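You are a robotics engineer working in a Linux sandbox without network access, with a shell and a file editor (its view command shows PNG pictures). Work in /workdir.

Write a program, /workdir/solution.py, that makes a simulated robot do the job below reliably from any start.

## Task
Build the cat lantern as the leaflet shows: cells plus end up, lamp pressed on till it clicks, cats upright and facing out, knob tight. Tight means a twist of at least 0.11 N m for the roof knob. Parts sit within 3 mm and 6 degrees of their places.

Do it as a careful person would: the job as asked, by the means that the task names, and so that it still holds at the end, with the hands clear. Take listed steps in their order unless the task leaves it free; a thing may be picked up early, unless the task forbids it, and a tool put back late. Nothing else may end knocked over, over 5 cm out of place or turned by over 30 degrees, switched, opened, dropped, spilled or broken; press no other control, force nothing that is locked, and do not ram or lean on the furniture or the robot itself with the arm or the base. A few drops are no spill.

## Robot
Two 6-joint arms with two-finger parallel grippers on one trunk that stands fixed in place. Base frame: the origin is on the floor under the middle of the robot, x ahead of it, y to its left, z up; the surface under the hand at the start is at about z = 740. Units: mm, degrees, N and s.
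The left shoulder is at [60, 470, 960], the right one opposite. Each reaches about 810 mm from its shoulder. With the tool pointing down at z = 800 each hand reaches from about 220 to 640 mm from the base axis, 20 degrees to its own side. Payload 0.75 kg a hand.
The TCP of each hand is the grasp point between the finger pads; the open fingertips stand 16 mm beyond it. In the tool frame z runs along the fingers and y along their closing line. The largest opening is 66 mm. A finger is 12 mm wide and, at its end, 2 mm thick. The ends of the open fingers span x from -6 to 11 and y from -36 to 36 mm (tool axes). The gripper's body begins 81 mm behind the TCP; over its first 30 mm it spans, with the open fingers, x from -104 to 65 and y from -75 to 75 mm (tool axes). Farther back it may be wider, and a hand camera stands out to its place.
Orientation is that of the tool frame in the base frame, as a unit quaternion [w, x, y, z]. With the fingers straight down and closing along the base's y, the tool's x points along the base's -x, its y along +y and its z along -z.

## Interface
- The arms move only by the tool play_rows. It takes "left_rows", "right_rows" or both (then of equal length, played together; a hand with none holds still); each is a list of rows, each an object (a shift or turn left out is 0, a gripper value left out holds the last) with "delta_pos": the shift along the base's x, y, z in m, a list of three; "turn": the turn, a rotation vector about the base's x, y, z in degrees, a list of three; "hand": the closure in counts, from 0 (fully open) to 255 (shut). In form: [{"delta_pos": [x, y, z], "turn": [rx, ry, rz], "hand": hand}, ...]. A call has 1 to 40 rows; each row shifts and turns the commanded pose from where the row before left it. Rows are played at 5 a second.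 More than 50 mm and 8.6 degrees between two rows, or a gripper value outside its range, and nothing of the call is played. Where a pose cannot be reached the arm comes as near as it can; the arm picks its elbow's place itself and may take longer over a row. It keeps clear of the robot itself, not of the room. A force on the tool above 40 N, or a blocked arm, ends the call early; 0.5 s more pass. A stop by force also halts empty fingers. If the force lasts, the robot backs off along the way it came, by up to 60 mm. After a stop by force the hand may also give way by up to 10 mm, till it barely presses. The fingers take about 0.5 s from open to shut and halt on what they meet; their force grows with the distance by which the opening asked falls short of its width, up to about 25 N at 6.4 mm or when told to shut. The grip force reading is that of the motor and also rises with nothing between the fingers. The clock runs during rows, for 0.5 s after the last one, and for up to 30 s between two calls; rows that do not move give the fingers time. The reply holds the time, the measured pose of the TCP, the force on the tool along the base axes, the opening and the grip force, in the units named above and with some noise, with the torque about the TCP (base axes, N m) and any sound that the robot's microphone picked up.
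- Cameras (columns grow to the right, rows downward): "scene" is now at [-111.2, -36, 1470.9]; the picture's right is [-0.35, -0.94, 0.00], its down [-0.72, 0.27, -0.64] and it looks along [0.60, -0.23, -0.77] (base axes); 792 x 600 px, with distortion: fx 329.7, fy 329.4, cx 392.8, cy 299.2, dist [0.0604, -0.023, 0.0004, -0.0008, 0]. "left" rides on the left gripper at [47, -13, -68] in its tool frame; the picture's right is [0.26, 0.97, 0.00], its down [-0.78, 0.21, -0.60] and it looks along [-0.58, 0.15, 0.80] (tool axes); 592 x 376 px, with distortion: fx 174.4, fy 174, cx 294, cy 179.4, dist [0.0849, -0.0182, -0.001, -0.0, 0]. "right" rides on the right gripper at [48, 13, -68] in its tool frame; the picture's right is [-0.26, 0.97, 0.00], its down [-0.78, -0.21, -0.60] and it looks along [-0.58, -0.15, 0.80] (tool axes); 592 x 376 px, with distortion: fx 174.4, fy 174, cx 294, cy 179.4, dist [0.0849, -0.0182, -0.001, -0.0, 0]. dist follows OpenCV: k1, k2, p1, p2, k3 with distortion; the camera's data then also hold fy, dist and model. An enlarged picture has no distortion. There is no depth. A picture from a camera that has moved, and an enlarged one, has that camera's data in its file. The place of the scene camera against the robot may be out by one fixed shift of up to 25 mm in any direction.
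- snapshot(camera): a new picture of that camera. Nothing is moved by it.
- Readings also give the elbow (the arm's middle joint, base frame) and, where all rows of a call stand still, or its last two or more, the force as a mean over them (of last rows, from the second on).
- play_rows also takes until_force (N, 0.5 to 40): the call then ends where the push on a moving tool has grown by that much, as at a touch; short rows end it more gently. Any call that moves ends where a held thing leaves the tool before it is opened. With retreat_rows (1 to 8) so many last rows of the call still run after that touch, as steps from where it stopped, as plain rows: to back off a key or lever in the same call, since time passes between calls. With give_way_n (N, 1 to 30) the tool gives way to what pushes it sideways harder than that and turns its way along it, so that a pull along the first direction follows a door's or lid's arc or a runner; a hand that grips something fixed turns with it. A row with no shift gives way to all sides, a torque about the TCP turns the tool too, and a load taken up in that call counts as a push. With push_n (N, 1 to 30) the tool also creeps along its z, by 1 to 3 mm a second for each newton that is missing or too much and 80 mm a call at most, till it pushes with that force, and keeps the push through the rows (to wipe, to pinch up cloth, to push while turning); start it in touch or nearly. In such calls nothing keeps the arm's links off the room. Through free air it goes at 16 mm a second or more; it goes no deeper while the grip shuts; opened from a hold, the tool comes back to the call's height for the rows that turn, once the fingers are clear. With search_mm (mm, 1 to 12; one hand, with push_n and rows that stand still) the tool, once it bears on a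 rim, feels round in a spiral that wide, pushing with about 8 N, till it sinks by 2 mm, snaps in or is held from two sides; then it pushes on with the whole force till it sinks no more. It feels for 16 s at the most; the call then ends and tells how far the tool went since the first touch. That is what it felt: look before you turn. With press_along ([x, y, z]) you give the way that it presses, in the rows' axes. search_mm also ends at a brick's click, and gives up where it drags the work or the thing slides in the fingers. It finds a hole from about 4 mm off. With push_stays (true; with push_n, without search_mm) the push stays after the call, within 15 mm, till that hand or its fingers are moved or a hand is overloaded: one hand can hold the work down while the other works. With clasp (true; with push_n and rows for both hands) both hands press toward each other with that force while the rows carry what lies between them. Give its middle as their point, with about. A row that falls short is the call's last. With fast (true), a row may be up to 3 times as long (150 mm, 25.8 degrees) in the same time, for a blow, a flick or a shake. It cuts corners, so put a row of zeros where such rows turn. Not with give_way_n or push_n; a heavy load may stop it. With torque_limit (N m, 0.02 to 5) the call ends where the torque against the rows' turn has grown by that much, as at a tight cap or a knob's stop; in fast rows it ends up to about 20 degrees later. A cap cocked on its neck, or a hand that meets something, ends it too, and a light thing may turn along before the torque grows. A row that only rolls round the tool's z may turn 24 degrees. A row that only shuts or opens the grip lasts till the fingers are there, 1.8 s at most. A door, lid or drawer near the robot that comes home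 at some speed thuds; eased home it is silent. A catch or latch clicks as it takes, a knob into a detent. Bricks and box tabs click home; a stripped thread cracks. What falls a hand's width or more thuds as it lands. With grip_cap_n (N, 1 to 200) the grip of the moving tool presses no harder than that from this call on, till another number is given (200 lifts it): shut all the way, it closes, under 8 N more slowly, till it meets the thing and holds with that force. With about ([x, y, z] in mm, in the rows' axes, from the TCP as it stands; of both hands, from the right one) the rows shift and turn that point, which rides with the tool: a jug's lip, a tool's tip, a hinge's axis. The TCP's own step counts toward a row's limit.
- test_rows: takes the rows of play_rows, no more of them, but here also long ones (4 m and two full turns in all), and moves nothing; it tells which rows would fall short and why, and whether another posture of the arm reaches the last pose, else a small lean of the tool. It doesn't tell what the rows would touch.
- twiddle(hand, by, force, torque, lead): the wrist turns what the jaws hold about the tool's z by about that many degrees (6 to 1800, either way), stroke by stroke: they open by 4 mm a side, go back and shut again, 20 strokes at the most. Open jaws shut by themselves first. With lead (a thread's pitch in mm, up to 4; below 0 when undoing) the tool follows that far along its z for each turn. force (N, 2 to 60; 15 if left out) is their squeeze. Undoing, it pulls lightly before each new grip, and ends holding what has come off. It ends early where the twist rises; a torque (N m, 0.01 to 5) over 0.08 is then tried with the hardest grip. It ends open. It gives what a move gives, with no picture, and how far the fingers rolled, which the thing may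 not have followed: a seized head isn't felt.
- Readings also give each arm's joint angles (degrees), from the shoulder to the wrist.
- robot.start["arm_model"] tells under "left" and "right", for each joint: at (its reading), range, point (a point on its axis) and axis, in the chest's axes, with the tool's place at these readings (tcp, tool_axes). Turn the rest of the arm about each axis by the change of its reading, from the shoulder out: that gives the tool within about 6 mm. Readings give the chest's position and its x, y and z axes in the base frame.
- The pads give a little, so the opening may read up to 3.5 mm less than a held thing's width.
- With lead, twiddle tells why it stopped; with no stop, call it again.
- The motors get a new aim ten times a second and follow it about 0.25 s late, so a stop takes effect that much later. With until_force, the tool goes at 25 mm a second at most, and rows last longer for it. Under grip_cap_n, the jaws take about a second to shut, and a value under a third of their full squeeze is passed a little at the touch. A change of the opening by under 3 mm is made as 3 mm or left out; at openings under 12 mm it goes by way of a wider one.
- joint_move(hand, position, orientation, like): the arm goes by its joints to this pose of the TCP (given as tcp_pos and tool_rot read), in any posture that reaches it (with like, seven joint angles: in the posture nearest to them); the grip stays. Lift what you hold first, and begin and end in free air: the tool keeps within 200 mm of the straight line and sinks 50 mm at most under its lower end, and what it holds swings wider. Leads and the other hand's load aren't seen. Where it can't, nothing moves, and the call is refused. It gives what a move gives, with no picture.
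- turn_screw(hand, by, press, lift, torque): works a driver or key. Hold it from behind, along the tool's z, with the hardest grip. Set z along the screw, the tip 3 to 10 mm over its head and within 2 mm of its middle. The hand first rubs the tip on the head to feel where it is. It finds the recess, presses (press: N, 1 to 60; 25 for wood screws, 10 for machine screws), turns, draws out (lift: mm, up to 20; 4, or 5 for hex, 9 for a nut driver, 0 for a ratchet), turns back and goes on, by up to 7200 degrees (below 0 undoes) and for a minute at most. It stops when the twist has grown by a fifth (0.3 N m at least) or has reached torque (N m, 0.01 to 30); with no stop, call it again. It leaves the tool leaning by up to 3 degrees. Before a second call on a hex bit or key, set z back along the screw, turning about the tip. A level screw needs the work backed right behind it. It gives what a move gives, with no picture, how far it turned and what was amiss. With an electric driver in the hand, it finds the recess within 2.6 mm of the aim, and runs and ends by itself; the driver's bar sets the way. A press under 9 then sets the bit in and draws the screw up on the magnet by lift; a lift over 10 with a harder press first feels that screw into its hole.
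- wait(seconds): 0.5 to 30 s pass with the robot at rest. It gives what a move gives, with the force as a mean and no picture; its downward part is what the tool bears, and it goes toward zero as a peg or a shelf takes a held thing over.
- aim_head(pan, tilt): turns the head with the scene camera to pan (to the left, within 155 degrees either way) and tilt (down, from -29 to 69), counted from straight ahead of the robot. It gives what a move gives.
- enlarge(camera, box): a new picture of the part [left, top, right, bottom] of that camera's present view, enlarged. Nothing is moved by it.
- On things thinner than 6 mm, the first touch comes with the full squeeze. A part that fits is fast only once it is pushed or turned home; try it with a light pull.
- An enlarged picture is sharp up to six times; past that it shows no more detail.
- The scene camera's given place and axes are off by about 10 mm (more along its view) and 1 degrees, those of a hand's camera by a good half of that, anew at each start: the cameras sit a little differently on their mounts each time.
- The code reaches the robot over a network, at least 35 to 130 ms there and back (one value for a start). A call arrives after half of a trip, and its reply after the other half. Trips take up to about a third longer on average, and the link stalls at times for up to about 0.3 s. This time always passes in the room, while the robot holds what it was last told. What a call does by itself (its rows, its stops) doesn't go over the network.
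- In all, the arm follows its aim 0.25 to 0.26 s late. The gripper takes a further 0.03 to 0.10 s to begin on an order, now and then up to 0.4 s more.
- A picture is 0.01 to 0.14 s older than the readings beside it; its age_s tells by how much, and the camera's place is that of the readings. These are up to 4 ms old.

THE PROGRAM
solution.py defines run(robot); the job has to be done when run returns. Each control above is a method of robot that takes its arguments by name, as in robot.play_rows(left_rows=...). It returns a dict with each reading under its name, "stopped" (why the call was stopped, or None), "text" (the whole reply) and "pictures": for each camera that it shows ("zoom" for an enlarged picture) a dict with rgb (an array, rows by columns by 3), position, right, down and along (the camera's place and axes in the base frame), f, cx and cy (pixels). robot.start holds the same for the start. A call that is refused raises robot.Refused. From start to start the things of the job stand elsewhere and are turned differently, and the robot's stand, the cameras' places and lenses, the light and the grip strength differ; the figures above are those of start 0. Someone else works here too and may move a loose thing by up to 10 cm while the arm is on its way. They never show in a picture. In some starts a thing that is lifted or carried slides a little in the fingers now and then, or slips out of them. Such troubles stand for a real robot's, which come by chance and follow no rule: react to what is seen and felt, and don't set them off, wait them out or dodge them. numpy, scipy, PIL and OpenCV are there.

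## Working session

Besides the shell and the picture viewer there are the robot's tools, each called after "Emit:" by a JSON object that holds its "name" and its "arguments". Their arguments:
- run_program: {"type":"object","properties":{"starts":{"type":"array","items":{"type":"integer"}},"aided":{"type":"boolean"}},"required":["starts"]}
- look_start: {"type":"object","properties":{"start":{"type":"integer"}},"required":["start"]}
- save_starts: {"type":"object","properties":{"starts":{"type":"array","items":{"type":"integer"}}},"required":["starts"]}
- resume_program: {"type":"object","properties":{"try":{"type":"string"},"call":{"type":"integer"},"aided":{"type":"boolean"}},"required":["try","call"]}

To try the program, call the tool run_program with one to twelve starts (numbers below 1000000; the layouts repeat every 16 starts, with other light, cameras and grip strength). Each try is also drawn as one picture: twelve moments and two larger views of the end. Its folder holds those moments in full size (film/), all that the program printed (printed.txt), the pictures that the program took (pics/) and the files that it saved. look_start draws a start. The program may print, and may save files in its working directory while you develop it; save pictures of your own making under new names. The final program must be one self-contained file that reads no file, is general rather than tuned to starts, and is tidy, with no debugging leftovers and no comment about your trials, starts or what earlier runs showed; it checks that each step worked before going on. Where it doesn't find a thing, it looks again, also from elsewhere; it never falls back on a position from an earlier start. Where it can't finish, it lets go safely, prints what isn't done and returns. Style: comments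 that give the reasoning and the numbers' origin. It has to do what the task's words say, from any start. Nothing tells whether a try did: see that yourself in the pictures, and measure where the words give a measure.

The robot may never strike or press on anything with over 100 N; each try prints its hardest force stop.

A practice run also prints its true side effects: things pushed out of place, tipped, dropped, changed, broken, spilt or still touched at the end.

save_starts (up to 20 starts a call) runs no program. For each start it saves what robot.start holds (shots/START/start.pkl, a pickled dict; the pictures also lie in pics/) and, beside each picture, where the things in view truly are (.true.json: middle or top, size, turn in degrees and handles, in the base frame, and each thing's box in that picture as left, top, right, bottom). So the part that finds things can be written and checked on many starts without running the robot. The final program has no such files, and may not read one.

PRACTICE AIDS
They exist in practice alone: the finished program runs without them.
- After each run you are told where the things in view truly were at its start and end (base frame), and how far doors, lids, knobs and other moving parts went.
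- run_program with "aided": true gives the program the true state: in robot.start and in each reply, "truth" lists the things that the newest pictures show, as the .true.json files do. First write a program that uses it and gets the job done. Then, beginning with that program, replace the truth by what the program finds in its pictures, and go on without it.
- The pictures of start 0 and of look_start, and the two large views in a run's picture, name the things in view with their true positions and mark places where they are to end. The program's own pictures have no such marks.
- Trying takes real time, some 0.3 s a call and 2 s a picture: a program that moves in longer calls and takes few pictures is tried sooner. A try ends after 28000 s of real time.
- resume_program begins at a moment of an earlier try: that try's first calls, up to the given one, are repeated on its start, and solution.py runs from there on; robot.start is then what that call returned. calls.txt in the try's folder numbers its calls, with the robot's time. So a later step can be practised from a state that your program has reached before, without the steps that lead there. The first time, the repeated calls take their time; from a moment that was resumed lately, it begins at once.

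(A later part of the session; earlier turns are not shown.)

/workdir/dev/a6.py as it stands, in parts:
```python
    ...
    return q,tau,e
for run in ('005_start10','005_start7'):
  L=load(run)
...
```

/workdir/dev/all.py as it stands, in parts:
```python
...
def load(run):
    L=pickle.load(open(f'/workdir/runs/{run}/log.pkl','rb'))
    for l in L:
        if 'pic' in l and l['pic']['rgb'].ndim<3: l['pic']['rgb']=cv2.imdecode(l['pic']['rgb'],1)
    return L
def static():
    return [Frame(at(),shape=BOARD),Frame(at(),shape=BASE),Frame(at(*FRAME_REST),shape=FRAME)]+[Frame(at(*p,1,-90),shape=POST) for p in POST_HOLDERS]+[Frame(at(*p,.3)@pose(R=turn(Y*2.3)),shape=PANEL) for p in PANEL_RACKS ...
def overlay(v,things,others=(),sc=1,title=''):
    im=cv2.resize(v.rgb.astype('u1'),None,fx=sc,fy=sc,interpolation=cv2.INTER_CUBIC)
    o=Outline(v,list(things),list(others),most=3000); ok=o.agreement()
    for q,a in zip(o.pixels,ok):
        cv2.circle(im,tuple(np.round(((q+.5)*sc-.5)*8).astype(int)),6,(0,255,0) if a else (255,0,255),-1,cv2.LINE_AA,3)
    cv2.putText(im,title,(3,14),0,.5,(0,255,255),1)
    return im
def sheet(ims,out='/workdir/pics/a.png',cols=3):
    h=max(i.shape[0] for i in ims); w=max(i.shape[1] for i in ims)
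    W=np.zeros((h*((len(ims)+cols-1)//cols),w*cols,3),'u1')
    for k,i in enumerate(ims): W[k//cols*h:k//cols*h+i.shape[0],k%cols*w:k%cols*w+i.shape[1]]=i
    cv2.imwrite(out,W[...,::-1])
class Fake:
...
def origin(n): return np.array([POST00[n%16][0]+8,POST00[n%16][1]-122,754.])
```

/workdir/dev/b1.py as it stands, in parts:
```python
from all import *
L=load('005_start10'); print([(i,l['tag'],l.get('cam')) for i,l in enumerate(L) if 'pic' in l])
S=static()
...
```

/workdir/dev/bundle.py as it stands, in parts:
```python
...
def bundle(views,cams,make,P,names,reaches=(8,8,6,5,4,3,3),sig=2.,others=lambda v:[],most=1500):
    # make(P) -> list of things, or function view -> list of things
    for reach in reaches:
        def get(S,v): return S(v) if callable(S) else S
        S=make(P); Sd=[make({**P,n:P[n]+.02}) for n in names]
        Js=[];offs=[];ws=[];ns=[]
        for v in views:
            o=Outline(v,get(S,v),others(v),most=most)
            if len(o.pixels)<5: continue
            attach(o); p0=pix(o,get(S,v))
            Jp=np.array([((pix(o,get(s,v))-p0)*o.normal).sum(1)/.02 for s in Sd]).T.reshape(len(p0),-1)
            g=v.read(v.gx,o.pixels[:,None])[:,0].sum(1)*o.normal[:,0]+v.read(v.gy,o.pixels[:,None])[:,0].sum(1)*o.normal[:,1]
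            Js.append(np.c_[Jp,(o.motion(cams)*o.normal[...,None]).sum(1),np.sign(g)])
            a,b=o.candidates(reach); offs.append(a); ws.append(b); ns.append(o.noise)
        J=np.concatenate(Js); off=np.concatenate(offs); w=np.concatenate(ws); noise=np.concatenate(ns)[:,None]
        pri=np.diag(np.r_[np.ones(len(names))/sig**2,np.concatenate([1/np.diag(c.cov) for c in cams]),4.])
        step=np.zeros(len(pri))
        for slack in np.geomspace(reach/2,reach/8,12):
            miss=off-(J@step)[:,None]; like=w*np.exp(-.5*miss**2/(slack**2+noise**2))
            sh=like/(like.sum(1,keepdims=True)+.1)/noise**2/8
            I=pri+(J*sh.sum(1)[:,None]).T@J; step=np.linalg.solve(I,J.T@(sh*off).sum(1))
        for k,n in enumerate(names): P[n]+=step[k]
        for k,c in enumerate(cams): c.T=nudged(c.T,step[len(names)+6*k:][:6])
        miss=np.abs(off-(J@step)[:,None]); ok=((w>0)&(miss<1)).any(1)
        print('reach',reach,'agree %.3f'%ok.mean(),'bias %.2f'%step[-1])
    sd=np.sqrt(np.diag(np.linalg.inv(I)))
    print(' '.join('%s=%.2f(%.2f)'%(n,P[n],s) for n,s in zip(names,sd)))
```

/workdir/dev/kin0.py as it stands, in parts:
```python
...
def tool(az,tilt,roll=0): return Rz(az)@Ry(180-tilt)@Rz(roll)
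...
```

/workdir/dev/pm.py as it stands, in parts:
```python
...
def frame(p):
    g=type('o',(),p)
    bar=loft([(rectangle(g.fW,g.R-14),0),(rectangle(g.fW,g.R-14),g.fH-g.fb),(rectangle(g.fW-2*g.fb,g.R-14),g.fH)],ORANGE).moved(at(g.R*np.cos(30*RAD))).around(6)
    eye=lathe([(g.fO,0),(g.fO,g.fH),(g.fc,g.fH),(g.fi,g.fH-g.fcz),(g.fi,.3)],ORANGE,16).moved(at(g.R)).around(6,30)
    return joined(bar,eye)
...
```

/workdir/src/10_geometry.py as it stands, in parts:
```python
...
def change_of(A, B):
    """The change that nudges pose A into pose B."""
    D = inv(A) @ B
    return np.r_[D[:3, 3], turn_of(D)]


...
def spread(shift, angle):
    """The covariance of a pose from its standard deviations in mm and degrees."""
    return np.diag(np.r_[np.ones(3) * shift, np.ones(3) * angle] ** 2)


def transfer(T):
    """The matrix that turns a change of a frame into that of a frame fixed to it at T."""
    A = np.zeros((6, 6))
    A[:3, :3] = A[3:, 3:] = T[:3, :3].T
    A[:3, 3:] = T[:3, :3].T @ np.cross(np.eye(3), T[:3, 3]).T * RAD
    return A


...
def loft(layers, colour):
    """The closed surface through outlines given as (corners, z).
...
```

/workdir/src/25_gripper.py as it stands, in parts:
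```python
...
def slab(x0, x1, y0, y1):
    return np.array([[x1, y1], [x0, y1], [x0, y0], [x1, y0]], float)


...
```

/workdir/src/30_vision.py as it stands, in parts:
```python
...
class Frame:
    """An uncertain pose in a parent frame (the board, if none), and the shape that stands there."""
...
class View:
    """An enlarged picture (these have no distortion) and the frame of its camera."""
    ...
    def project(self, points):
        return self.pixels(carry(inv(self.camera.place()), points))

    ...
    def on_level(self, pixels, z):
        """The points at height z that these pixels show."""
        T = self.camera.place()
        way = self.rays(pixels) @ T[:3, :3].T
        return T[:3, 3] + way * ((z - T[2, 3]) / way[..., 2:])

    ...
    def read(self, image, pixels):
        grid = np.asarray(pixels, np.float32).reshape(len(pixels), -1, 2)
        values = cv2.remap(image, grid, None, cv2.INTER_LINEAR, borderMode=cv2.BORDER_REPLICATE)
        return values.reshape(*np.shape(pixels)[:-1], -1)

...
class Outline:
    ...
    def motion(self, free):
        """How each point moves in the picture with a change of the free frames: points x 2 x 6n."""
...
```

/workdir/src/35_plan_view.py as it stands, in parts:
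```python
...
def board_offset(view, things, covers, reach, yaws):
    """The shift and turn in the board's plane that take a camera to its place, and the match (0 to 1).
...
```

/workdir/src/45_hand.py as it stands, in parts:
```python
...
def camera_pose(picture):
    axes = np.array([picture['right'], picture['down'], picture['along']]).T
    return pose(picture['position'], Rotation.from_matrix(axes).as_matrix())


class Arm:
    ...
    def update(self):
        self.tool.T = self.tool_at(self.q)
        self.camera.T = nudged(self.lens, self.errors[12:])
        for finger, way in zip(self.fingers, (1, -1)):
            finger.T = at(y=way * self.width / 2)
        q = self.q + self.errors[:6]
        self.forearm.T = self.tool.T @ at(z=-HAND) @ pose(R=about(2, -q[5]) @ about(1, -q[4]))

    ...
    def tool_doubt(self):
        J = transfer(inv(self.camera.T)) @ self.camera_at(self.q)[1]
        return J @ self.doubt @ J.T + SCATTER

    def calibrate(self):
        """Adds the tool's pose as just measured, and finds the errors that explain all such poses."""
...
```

```bash
cd /workdir; cat >> src/35_plan_view.py <<'E'


def register(view, frame, things, others, reach):
    """Moves a frame that bears a camera, from up to reach mm off, till its picture fits the things."""
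    offset, match = board_offset(view, things, others, reach, range(-9, 10, 3))
    frame.T = offset @ frame.T
    # What is left after that is mostly a swing of the camera about the board's middle.
    J = transfer(frame.T)
    frame.cov = J @ spread((3, 3, 8), 2) @ J.T
    for _ in range(2):
        agree, count, (cov,) = fit([view], things, [frame], others)
        frame.cov = 0.1 * frame.cov + cov
    frame.cov = cov
    return agree if match > 0.25 else 0
E
cd dev; cat > b2.py <<'E'
from all import *
S=static(); arms={}
for run,n in(('005_start10',10),('005_start7',7)):
  L=load(run); rb=Fake(n); ims=[]
  for h in('right','left'):
    a=Arm(rb,h); a.stand=at(*-origin(n)+[20,-15,0])@a.shoulder; k=0
    for l in L:
        if 'pic' in l and l['cam']==h and l['tag']=='cal':
            a.read(l['r']); v=View(l['pic'],a.camera); t=time.time(); T0=a.tool.T
            if k==0: ag=register(v,a.tool,S,a.body,90); cnt=0
            else:
                a.tool.cov=a.tool_doubt(); ag,cnt,(a.tool.cov,)=fit([v],S,[a.tool],a.body)
            d=change_of(T0,a.tool.T); sd=np.sqrt(np.diag(a.tool.cov))
            if k<3: ims.append(overlay(v,S+a.body))
            a.calibrate(); k+=1
            if k<12 or k%5==0: print(h,k,'%.2f %d %.2fs'%(ag,cnt,time.time()-t),d,np.sqrt(np.diag(a.tool_doubt())))
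    print(a.errors,np.sqrt(np.diag(a.doubt))); arms[run,h]=(a.errors,a.stand)
  sheet(ims,'/workdir/pics/a%d.png'%n)
pickle.dump(arms,open('arms.pkl','wb'))
E
python b2.py
```

```text
right 1 0.69 0 0.43s [24.42 13.76  6.48 -1.04 -0.97  5.44] [1.48 1.41 1.34 0.47 0.51 0.47]
right 2 0.77 648 0.17s [ 2.06 -0.57  0.52  0.22 -0.34  0.08] [0.6  0.6  0.57 0.22 0.2  0.2 ]
right 3 0.73 686 0.20s [ 0.45  2.54 -0.51 -0.25  0.22  0.02] [0.6  0.62 0.53 0.22 0.21 0.19]
right 4 0.71 790 0.12s [-0.31 -0.18 -0.49  0.13  0.09  0.17] [0.56 0.56 0.52 0.19 0.19 0.19]
right 5 0.72 623 0.11s [-0.59 -0.34 -0.8  -0.04  0.07  0.16] [0.55 0.57 0.51 0.19 0.19 0.18]
right 6 0.74 656 0.12s [-0.17 -0.07 -0.35 -0.08 -0.08  0.02] [0.51 0.5  0.45 0.19 0.18 0.17]
right 7 0.71 762 0.12s [-0.16  0.07 -0.29 -0.1  -0.03 -0.02] [0.51 0.48 0.44 0.18 0.18 0.16]
right 8 0.72 554 0.11s [ 0.25 -0.16 -0.27  0.03 -0.02 -0.02] [0.5  0.48 0.45 0.17 0.18 0.16]
right 9 0.74 477 0.12s [ 0.05  0.07  0.19  0.09 -0.02 -0.07] [0.5  0.5  0.45 0.18 0.18 0.16]
right 10 0.77 638 0.12s [ 0.7   0.24  0.03  0.15 -0.19  0.09] [0.54 0.51 0.48 0.18 0.18 0.16]
right 11 0.72 687 0.12s [ 0.23 -0.31 -0.52  0.02 -0.07  0.02] [0.47 0.48 0.46 0.16 0.16 0.16]
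right 15 0.71 546 0.13s [ 0.01 -0.26  0.44 -0.06 -0.05  0.08] [0.49 0.51 0.44 0.18 0.18 0.16]
right 20 0.76 696 0.13s [-0.07  0.07  0.54 -0.05  0.04  0.01] [0.44 0.46 0.42 0.16 0.17 0.15]
right 25 0.80 692 0.12s [-0.02 -0.17  0.07  0.08  0.08  0.06] [0.44 0.44 0.42 0.16 0.16 0.15]
[ -0.06  -0.06  -0.25   1.05  -0.59   4.41 -23.65  15.15   0.95   0.01   0.19  -0.38   3.51  -2.91  -7.89  -0.56  -0.19   0.12] [0.56 0.19 0.08 0.05 0.07 0.58 0.54 0.38 0.73 0.14 0.11 0.56 0.58 0.25 0.34 0.04 0.35 0.46]
left 1 0.78 0 0.40s [ 8.51 21.9  -6.82  1.36 -1.54 -1.96] [0.7  0.7  0.66 0.25 0.25 0.24]
left 2 0.71 617 0.23s [ 2.9  -1.68  0.31  0.13 -0.15  0.26] [0.64 0.61 0.56 0.2  0.22 0.2 ]
left 3 0.73 701 0.20s [ 0.09 -0.13 -0.27  0.02 -0.02 -0.01] [0.53 0.52 0.51 0.18 0.19 0.18]
left 4 0.75 615 0.12s [-0.12  0.15  0.37  0.02  0.02 -0.02] [0.49 0.5  0.48 0.18 0.18 0.18]
left 5 0.73 583 0.13s [-0.12 -0.64 -0.1  -0.   -0.01  0.12] [0.6  0.57 0.49 0.19 0.18 0.19]
left 6 0.76 486 0.11s [-0.29  0.07 -0.17  0.03 -0.03  0.01] [0.56 0.54 0.48 0.19 0.18 0.17]
left 7 0.84 417 0.10s [-0.15 -0.39  0.35  0.04 -0.12  0.05] [0.54 0.51 0.48 0.18 0.18 0.17]
left 8 0.72 602 0.13s [-0.34 -0.11  0.09  0.18  0.05  0.15] [0.54 0.58 0.44 0.21 0.2  0.16]
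left 9 0.69 598 0.13s [ 0.12 -0.1   0.09 -0.07  0.05 -0.02] [0.51 0.52 0.46 0.19 0.18 0.16]
left 10 0.74 790 0.13s [ 0.16 -0.29 -0.12  0.02  0.09 -0.02] [0.51 0.53 0.43 0.19 0.18 0.16]
left 11 0.70 710 0.12s [-0.21 -0.3   0.06 -0.02  0.06 -0.05] [0.47 0.52 0.46 0.17 0.17 0.16]
left 15 0.72 613 0.13s [-0.16 -0.27  0.04  0.01 -0.01  0.02] [0.5  0.52 0.47 0.18 0.17 0.17]
left 20 0.77 657 0.11s [ 0.1   0.09  0.05 -0.04  0.05  0.01] [0.44 0.44 0.41 0.16 0.16 0.16]
left 25 0.84 804 0.11s [-0.46  0.02  0.13 -0.07 -0.1   0.05] [0.46 0.44 0.42 0.16 0.16 0.16]
[ -0.01   0.02   0.18  -0.06  -1.77  -1.76 -24.98  15.25   0.26  -0.02  -0.15  -0.05   0.07   0.82   0.88  -0.21  -0.11  -0.21] [0.56 0.15 0.09 0.05 0.08 0.58 0.45 0.32 0.71 0.1  0.09 0.56 0.5  0.27 0.35 0.03 0.35 0.46]
right 1 0.72 0 0.27s [ 8.53 17.81  2.57  0.73  2.11 -1.77] [0.69 0.73 0.63 0.26 0.26 0.23]
right 2 0.65 726 0.14s [-5.44 -2.46 -0.15 -0.34  0.29 -0.02] [0.67 0.67 0.58 0.22 0.22 0.19]
right 3 0.61 625 0.13s [-0.27 -0.86 -0.98 -0.19  0.01 -0.06] [0.64 0.6  0.52 0.21 0.21 0.18]
right 4 0.59 938 0.09s [ 1.15 -0.01  0.22 -0.06  0.02  0.15] [0.57 0.58 0.52 0.19 0.2  0.19]
right 5 0.67 721 0.10s [ 0.5  -0.29 -1.13  0.12 -0.28  0.21] [0.58 0.59 0.54 0.19 0.19 0.18]
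right 6 0.62 547 0.10s [ 0.53 -0.03  0.11 -0.01 -0.13  0.02] [0.52 0.51 0.5  0.18 0.19 0.17]
right 7 0.66 613 0.10s [-0.21  0.16 -0.11  0.06 -0.24  0.01] [0.56 0.55 0.52 0.18 0.19 0.17]
right 8 0.64 649 0.10s [ 0.76 -0.4  -0.44 -0.11  0.13  0.01] [0.56 0.5  0.49 0.18 0.19 0.18]
right 9 0.62 515 0.11s [ 1.02 -0.76  0.37  0.13  0.06  0.05] [0.56 0.56 0.46 0.19 0.2  0.16]
right 10 0.70 633 0.10s [-0.52  0.14  0.5   0.02  0.05  0.06] [0.55 0.57 0.49 0.2  0.19 0.18]
right 11 0.68 617 0.10s [-0.3  -0.07  0.37  0.12 -0.03  0.06] [0.5  0.51 0.45 0.18 0.18 0.17]
right 15 0.65 548 0.12s [ 0.27  0.24  0.06 -0.13  0.03  0.08] [0.48 0.47 0.43 0.17 0.17 0.16]
right 20 0.70 924 0.11s [ 0.06 -0.09  0.04  0.01 -0.03  0.03] [0.45 0.46 0.42 0.17 0.17 0.16]
right 25 0.67 799 0.11s [ 0.01 -0.48 -0.07 -0.18 -0.08 -0.06] [0.45 0.48 0.44 0.16 0.16 0.15]
[  0.06  -0.29   0.13  -1.44   1.87  -0.79 -13.19  16.33   0.55  -0.05   0.29   0.37  -4.85  -0.11   2.22  -0.01  -0.13  -0.08] [0.56 0.14 0.1  0.05 0.08 0.58 0.38 0.37 0.76 0.07 0.1  0.56 0.5  0.3  0.37 0.04 0.35 0.47]
left 1 0.74 0 0.43s [ 25.4  -18.65  -9.08  -1.71  -0.88   2.47] [1.01 1.01 0.94 0.35 0.35 0.33]
left 2 0.77 742 0.19s [-0.4   1.64 -0.78 -0.11 -0.09  0.01] [0.61 0.61 0.56 0.2  0.2  0.19]
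left 3 0.76 770 0.21s [-0.07 -0.37 -0.28 -0.07 -0.1   0.1 ] [0.56 0.59 0.55 0.19 0.2  0.19]
left 4 0.79 471 0.12s [ 0.9   1.02 -0.23  0.09  0.05 -0.08] [0.55 0.58 0.49 0.2  0.2  0.17]
left 5 0.76 532 0.14s [ 0.7  -0.   -0.16 -0.13 -0.09 -0.12] [0.56 0.56 0.49 0.2  0.19 0.18]
left 6 0.67 562 0.15s [-0.34 -0.08 -0.24 -0.06  0.03 -0.03] [0.52 0.55 0.52 0.19 0.18 0.18]
left 7 0.77 646 0.17s [ 0.28 -0.85 -0.01 -0.05  0.05 -0.01] [0.53 0.51 0.49 0.17 0.17 0.17]
left 8 0.70 645 0.18s [ 0.02  0.02  0.01 -0.06 -0.03  0.06] [0.51 0.5  0.47 0.17 0.17 0.17]
left 9 0.70 630 0.13s [-0.27  0.1  -0.18 -0.05 -0.06  0.06] [0.49 0.49 0.45 0.17 0.17 0.16]
left 10 0.77 423 0.13s [-0.18 -0.5   0.22  0.02  0.03  0.05] [0.51 0.5  0.44 0.18 0.18 0.16]
left 11 0.74 336 0.12s [-0.33 -0.28  0.47  0.05 -0.    0.01] [0.49 0.49 0.43 0.18 0.18 0.16]
left 15 0.80 625 0.12s [-0.3   0.3   0.08  0.01  0.05  0.04] [0.5  0.49 0.42 0.18 0.17 0.16]
left 20 0.79 490 0.11s [ 0.23  0.23  0.2  -0.03 -0.03  0.02] [0.45 0.43 0.43 0.16 0.16 0.16]
left 25 0.81 442 0.14s [-0.03 -0.43  0.14  0.07 -0.06 -0.  ] [0.44 0.47 0.44 0.16 0.16 0.15]
[ -0.06  -0.07  -0.15   1.18  -1.52   1.59 -25.19  14.95  -0.13  -0.08   0.16  -0.39  -0.17  -3.12 -10.12  -0.1    0.02   0.13] [0.56 0.2  0.11 0.05 0.09 0.59 0.63 0.54 0.94 0.13 0.11 0.56 0.59 0.29 0.42 0.04 0.35 0.47]
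```

View /workdir/pics/a10.png

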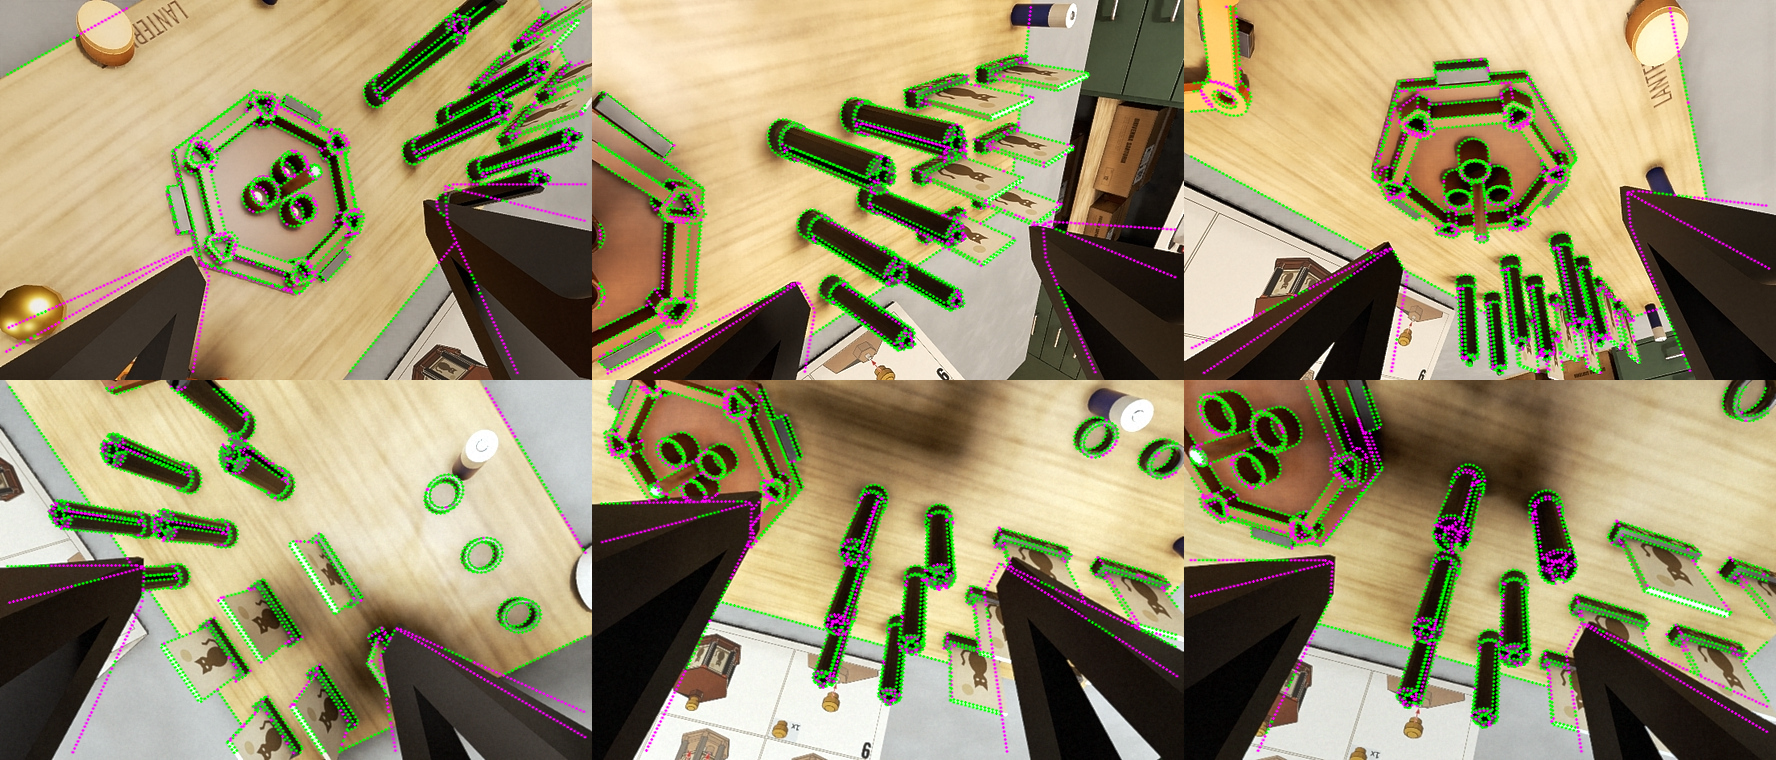

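```bash
cd /workdir/dev; cat > bund.py <<'E'
from all import *
exec(open('/workdir/dev/bundle.py').read().split('\n',1)[1].replace('np.diag(np.r_[np.ones(len(names))/sig**2,np.concatenate([1/np.diag(c.cov) for c in cams]),4.])','np.diag(np.r_[np.ones(len(names))/sig**2,np.concatenate([1/np.diag(c.cov) for c in cams]+[[]]),4.])').replace('(o.motion(cams)*o.normal[...,None]).sum(1)','(o.motion(cams)*o.normal[...,None]).sum(1) if cams else np.zeros((len(p0),0))'))
E
cat > b3.py <<'E'
from bund import *
S=static(); arms=pickle.load(open('arms.pkl','rb'))
L=load('006_start10'); rb=Fake(10)
def arm(h,r,run='005_start10',rb=rb):
    a=Arm(rb,h); a.errors,a.stand=arms[run,h]; a.read(r); return a
P=[l for l in L if 'pic' in l]
cam=Frame(at(*-origin(10))@camera_pose(P[1]['pic'])); v=View(P[1]['pic'],cam); print(register(v,cam,S,[],60), np.sqrt(np.diag(cam.cov)))
V=[]
for l in P:
    if l['cam']=='scene' and l['tag'][:3] in('sid','tip'):
        a=arm('right',l['r']); v=View(l['pic'],cam); v.arm=a; V.append(v)
if __name__=='__main__':
    sheet([overlay(v,v.arm.body) for v in V[:6]],cols=2)
E
python b3.py
```

```text
0.7448979591836735 [1.57 1.74 0.44 0.12 0.1  0.03]
```

View /workdir/pics/a.png

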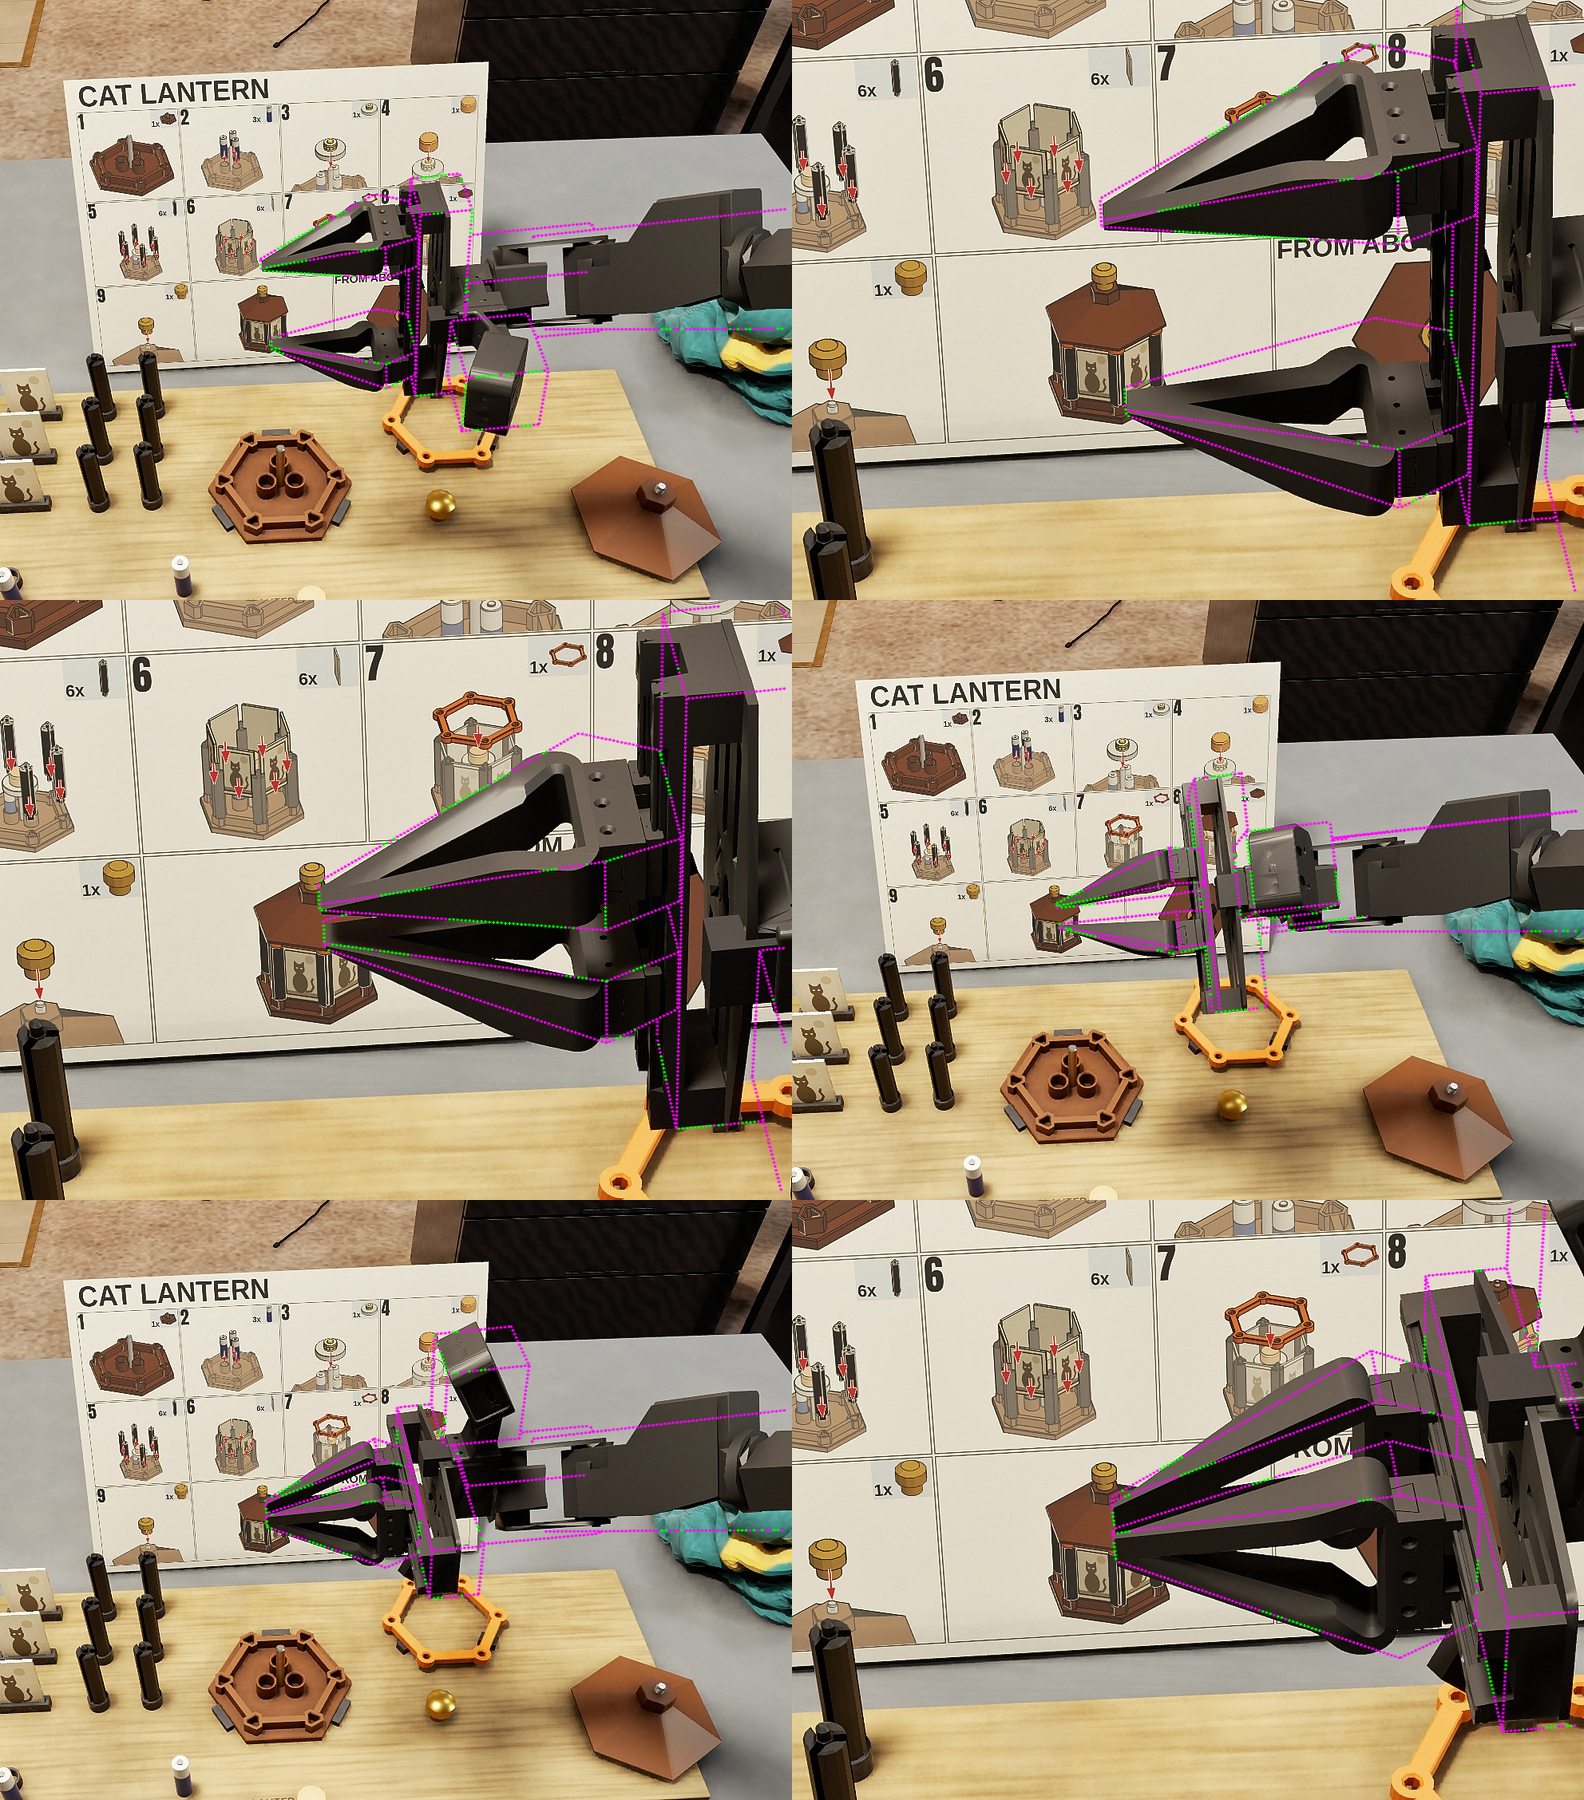

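```bash
cd /workdir/dev; cat > b4.py <<'E'
from b3 import *
VS=list(V); VH=[]
for run,n in(('005_start10',10),('005_start7',7)):
  for l in load(run):
    if 'pic' in l and l['tag'][:4]=='fing' and l['tag'][-3:] not in('255',):
        a=arm(l['cam'],l['r'],run,Fake(n)); v=View(l['pic'],a.camera); v.arm=a; v.tag=l['tag']+l['cam'][0]+str(n)
        if 'dist' not in l['pic']: VH.append(v)
P={}
for s in 'ab': P.update({s+k:x for k,x in dict(z=15.5,x0=-2,x1=7,y0=0,y1=2.5,X0=-24,X1=24,Y0=6,Y1=24).items()})
def fg(P,s,way):
    g=lambda k:P[s+k]
    secs=[(-50,g('X0'),g('X1'),g('Y0'),g('Y1')),(g('z'),g('x0'),g('x1'),g('y0'),g('y1'))]
    return loft([(slab(x0, x1, *sorted((way * y0, way * y1))), z) for z, x0, x1, y0, y1 in secs], GREY)
def make(P):
    sh=[fg(P,'a',1),fg(P,'b',-1)]
    return lambda v:[Frame(f.T,parent=v.arm.tool,shape=s) for f,s in zip(v.arm.fingers,sh)]
tools=[]
for v in VS: v.arm.tool.cov=spread(.7,.2); tools.append(v.arm.tool)
bundle(VS+VH,tools,make,P,list(P),reaches=(20,16,12,8,6,4,3),sig=3)
S2=make(P)
sheet([overlay(v,S2(v),title=v.tag) for v in VH[::3][:15]],cols=3)
sheet([overlay(v,S2(v)) for v in (VS[1],VS[2],VS[5],VS[6])],'/workdir/pics/b.png',cols=2)
E
python b4.py
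```

```text
0.7448979591836735 [1.57 1.74 0.44 0.12 0.1  0.03]
reach 20 agree 0.376 bias -0.21
reach 16 agree 0.414 bias -0.14
reach 12 agree 0.431 bias -0.14
reach 8 agree 0.442 bias -0.21
reach 6 agree 0.451 bias -0.24
reach 4 agree 0.456 bias -0.26
reach 3 agree 0.460 bias -0.27
az=16.02(0.08) ax0=-1.65(0.06) ax1=8.31(0.04) ay0=-0.04(0.02) ay1=1.60(0.07) aX0=-25.87(0.08) aX1=21.32(0.04) aY0=6.71(0.03) aY1=31.02(0.07) bz=15.71(0.08) bx0=-1.54(0.06) bx1=8.66(0.04) by0=-0.21(0.02) by1=1.74(0.07) bX0=-25.55(0.08) bX1=21.26(0.04) bY0=6.85(0.03) bY1=31.56(0.08)
```

View /workdir/pics/a.png

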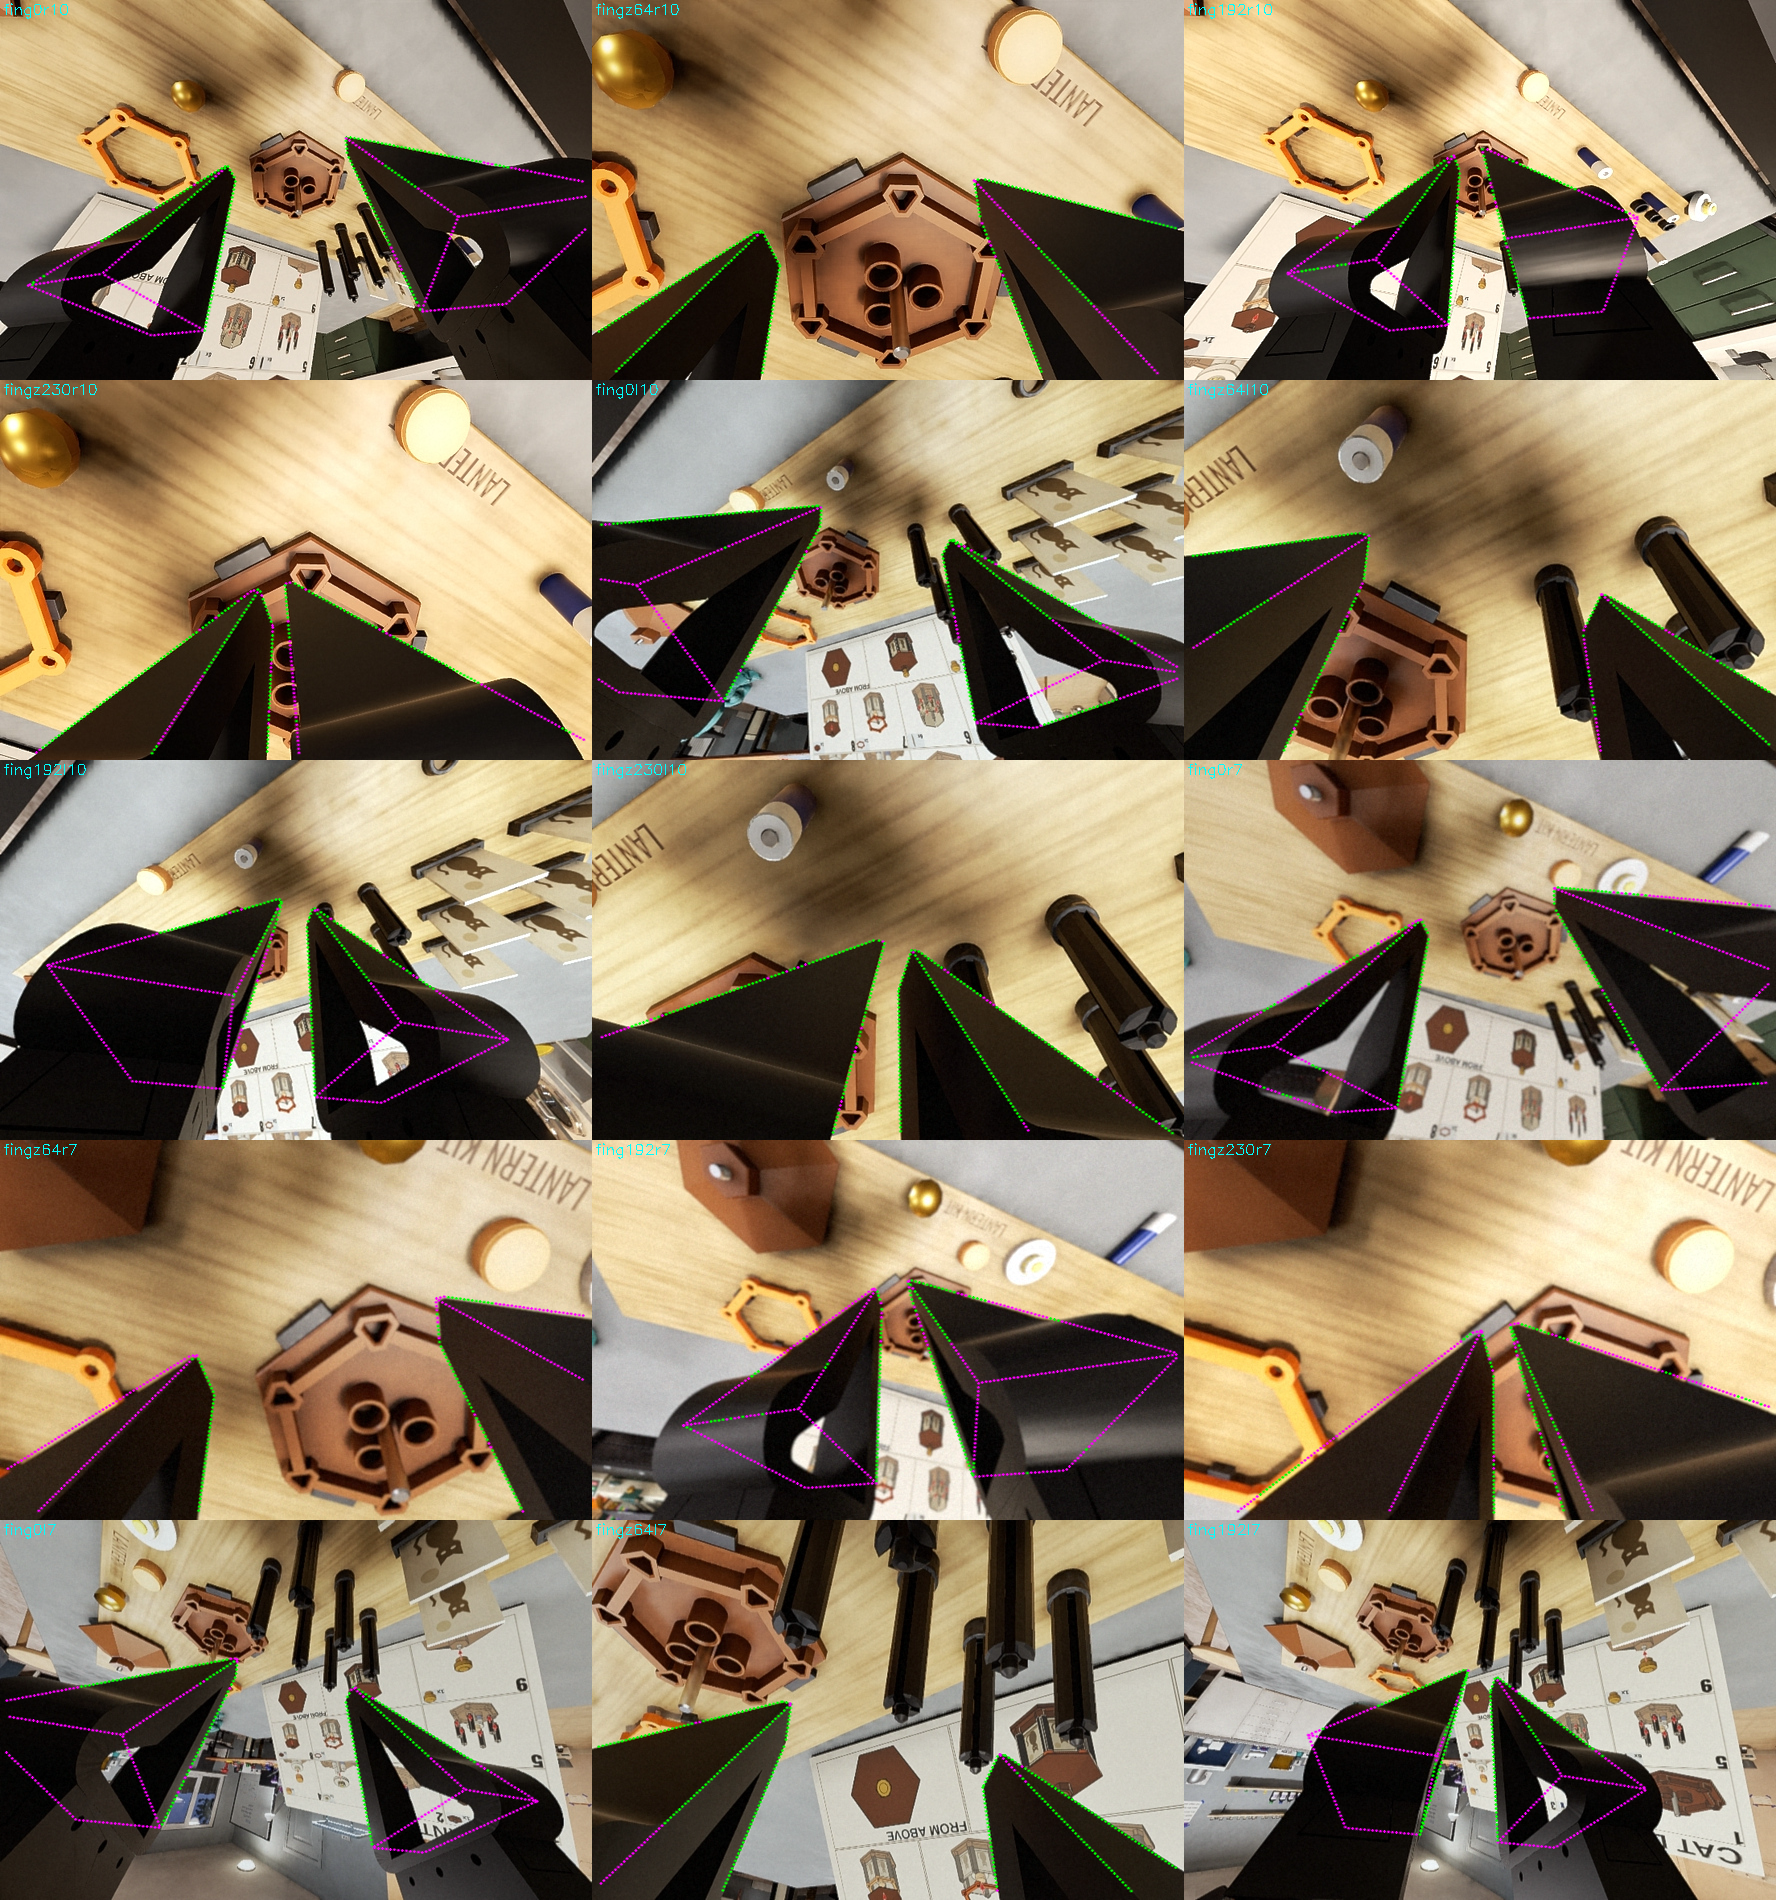

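```bash
cd /workdir/dev; cat > b5.py <<'E'
from b3 import *
P=[l for l in L if 'pic' in l]
vs=View(P[2]['pic'],cam); lz=[l for l in P if l['tag']=='deck'][0]; a=arm('left',lz['r']); vh=View(lz['pic'],a.camera)
O=origin(10)
for z in (60,70,79,90,100):
    print(z+754,'scene',(vs.on_level([[40,429],[715,395]],z)+O)[:,:2].ravel(),'hand',(vh.on_level(np.array([[853-769,0],[851-769,180]])/1.3,z)+O)[:,:2].ravel())
for z in(-14,0,20,40): print('low edge',z+754,(vh.on_level(np.array([[945-769,0],[920-769,180]])/1.3,z)+O)[:,:2].ravel())
v2=View(P[1]['pic'],cam)
print('leaflet foot',v2.on_level([[251,238],[566,221]],-14))
v3=VS=V[0]
for z in(150,170,190,210,230): print('leaflet top',z,v3.on_level([[63,81],[488,62]],z).ravel())
l2=[l for l in P if l['tag']=='deck'][1]; a2=arm('left',l2['r']); vh2=View(l2['pic'],a2.camera)
for z in(150,170,190,210,230): print('hand top',z,vh2.on_level(np.array([[280,975-494]])/1.3,z).ravel())
print('rear foot',vh2.on_level(np.array([[324,808-494]])/1.3,-14))
ims=[]
for n in range(16):
    p=Fake(n).start['pictures']['scene']; c=Frame(at(-430,100,-754)@camera_pose(p))
    Km=np.array([[p['f'],0,p['cx']],[0,p['fy'],p['cy']],[0,0,1]]); K2=Km.copy(); K2[1,1]=K2[0,0]
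    p=dict(p,rgb=cv2.undistort(p['rgb'],Km,p['dist'],None,K2)); v=View(p,c); ag=register(v,c,S,[],210)
    g=np.stack(np.meshgrid(np.arange(700,-700,-3.2),np.arange(500,-330,-3.2)),-1); G=np.stack([g[...,1],g[...,0],g[...,0]*0-14],-1)
    im=v.read(v.rgb,v.project(G)).astype('u1').copy(); cv2.putText(im,'%d %.2f'%(n,ag),(3,14),0,.5,(0,255,255),1); ims.append(im)
sheet(ims,cols=4)
E
python b5.py
```

```text
0.7448979591836735 [1.57 1.74 0.44 0.12 0.1  0.03]
814 scene [ 188.1   628.56  183.46 -626.24] hand [161.57 115.28 159.34 -12.8 ]
824 scene [ 183.79  618.77  179.23 -616.32] hand [169.4  119.71 167.29  -1.02]
833 scene [ 179.92  609.95  175.42 -607.4 ] hand [176.44 123.7  174.45   9.57]
844 scene [ 175.19  599.17  170.77 -596.49] hand [185.05 128.57 183.2   22.52]
854 scene [ 170.88  589.38  166.54 -586.58] hand [192.88 133.   191.16  34.29]
low edge 740 [158.67 123.43 162.1  -53.95]
low edge 754 [166.52 127.32 169.76 -40.06]
low edge 774 [177.75 132.89 180.71 -20.22]
low edge 794 [188.98 138.45 191.66  -0.37]
leaflet foot [[ 174.53  203.18  -14.  ]
 [ 181.09 -233.43  -14.  ]]
leaflet top 150 [ 497.61  228.39  150.    509.84 -286.6   150.  ]
leaflet top 170 [ 461.99  221.31  170.    473.77 -274.83  170.  ]
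leaflet top 190 [ 426.38  214.23  190.    437.71 -263.07  190.  ]
leaflet top 210 [ 390.76  207.16  210.    401.64 -251.3   210.  ]
leaflet top 230 [ 355.14  200.08  230.    365.58 -239.53  230.  ]
hand top 150 [1222.17   31.57  150.  ]
hand top 170 [1047.62   62.78  170.  ]
hand top 190 [873.06  93.99 190.  ]
hand top 210 [698.5 125.2 210. ]
hand top 230 [523.95 156.41 230.  ]
rear foot [[368.97 192.39 -14.  ]]
```

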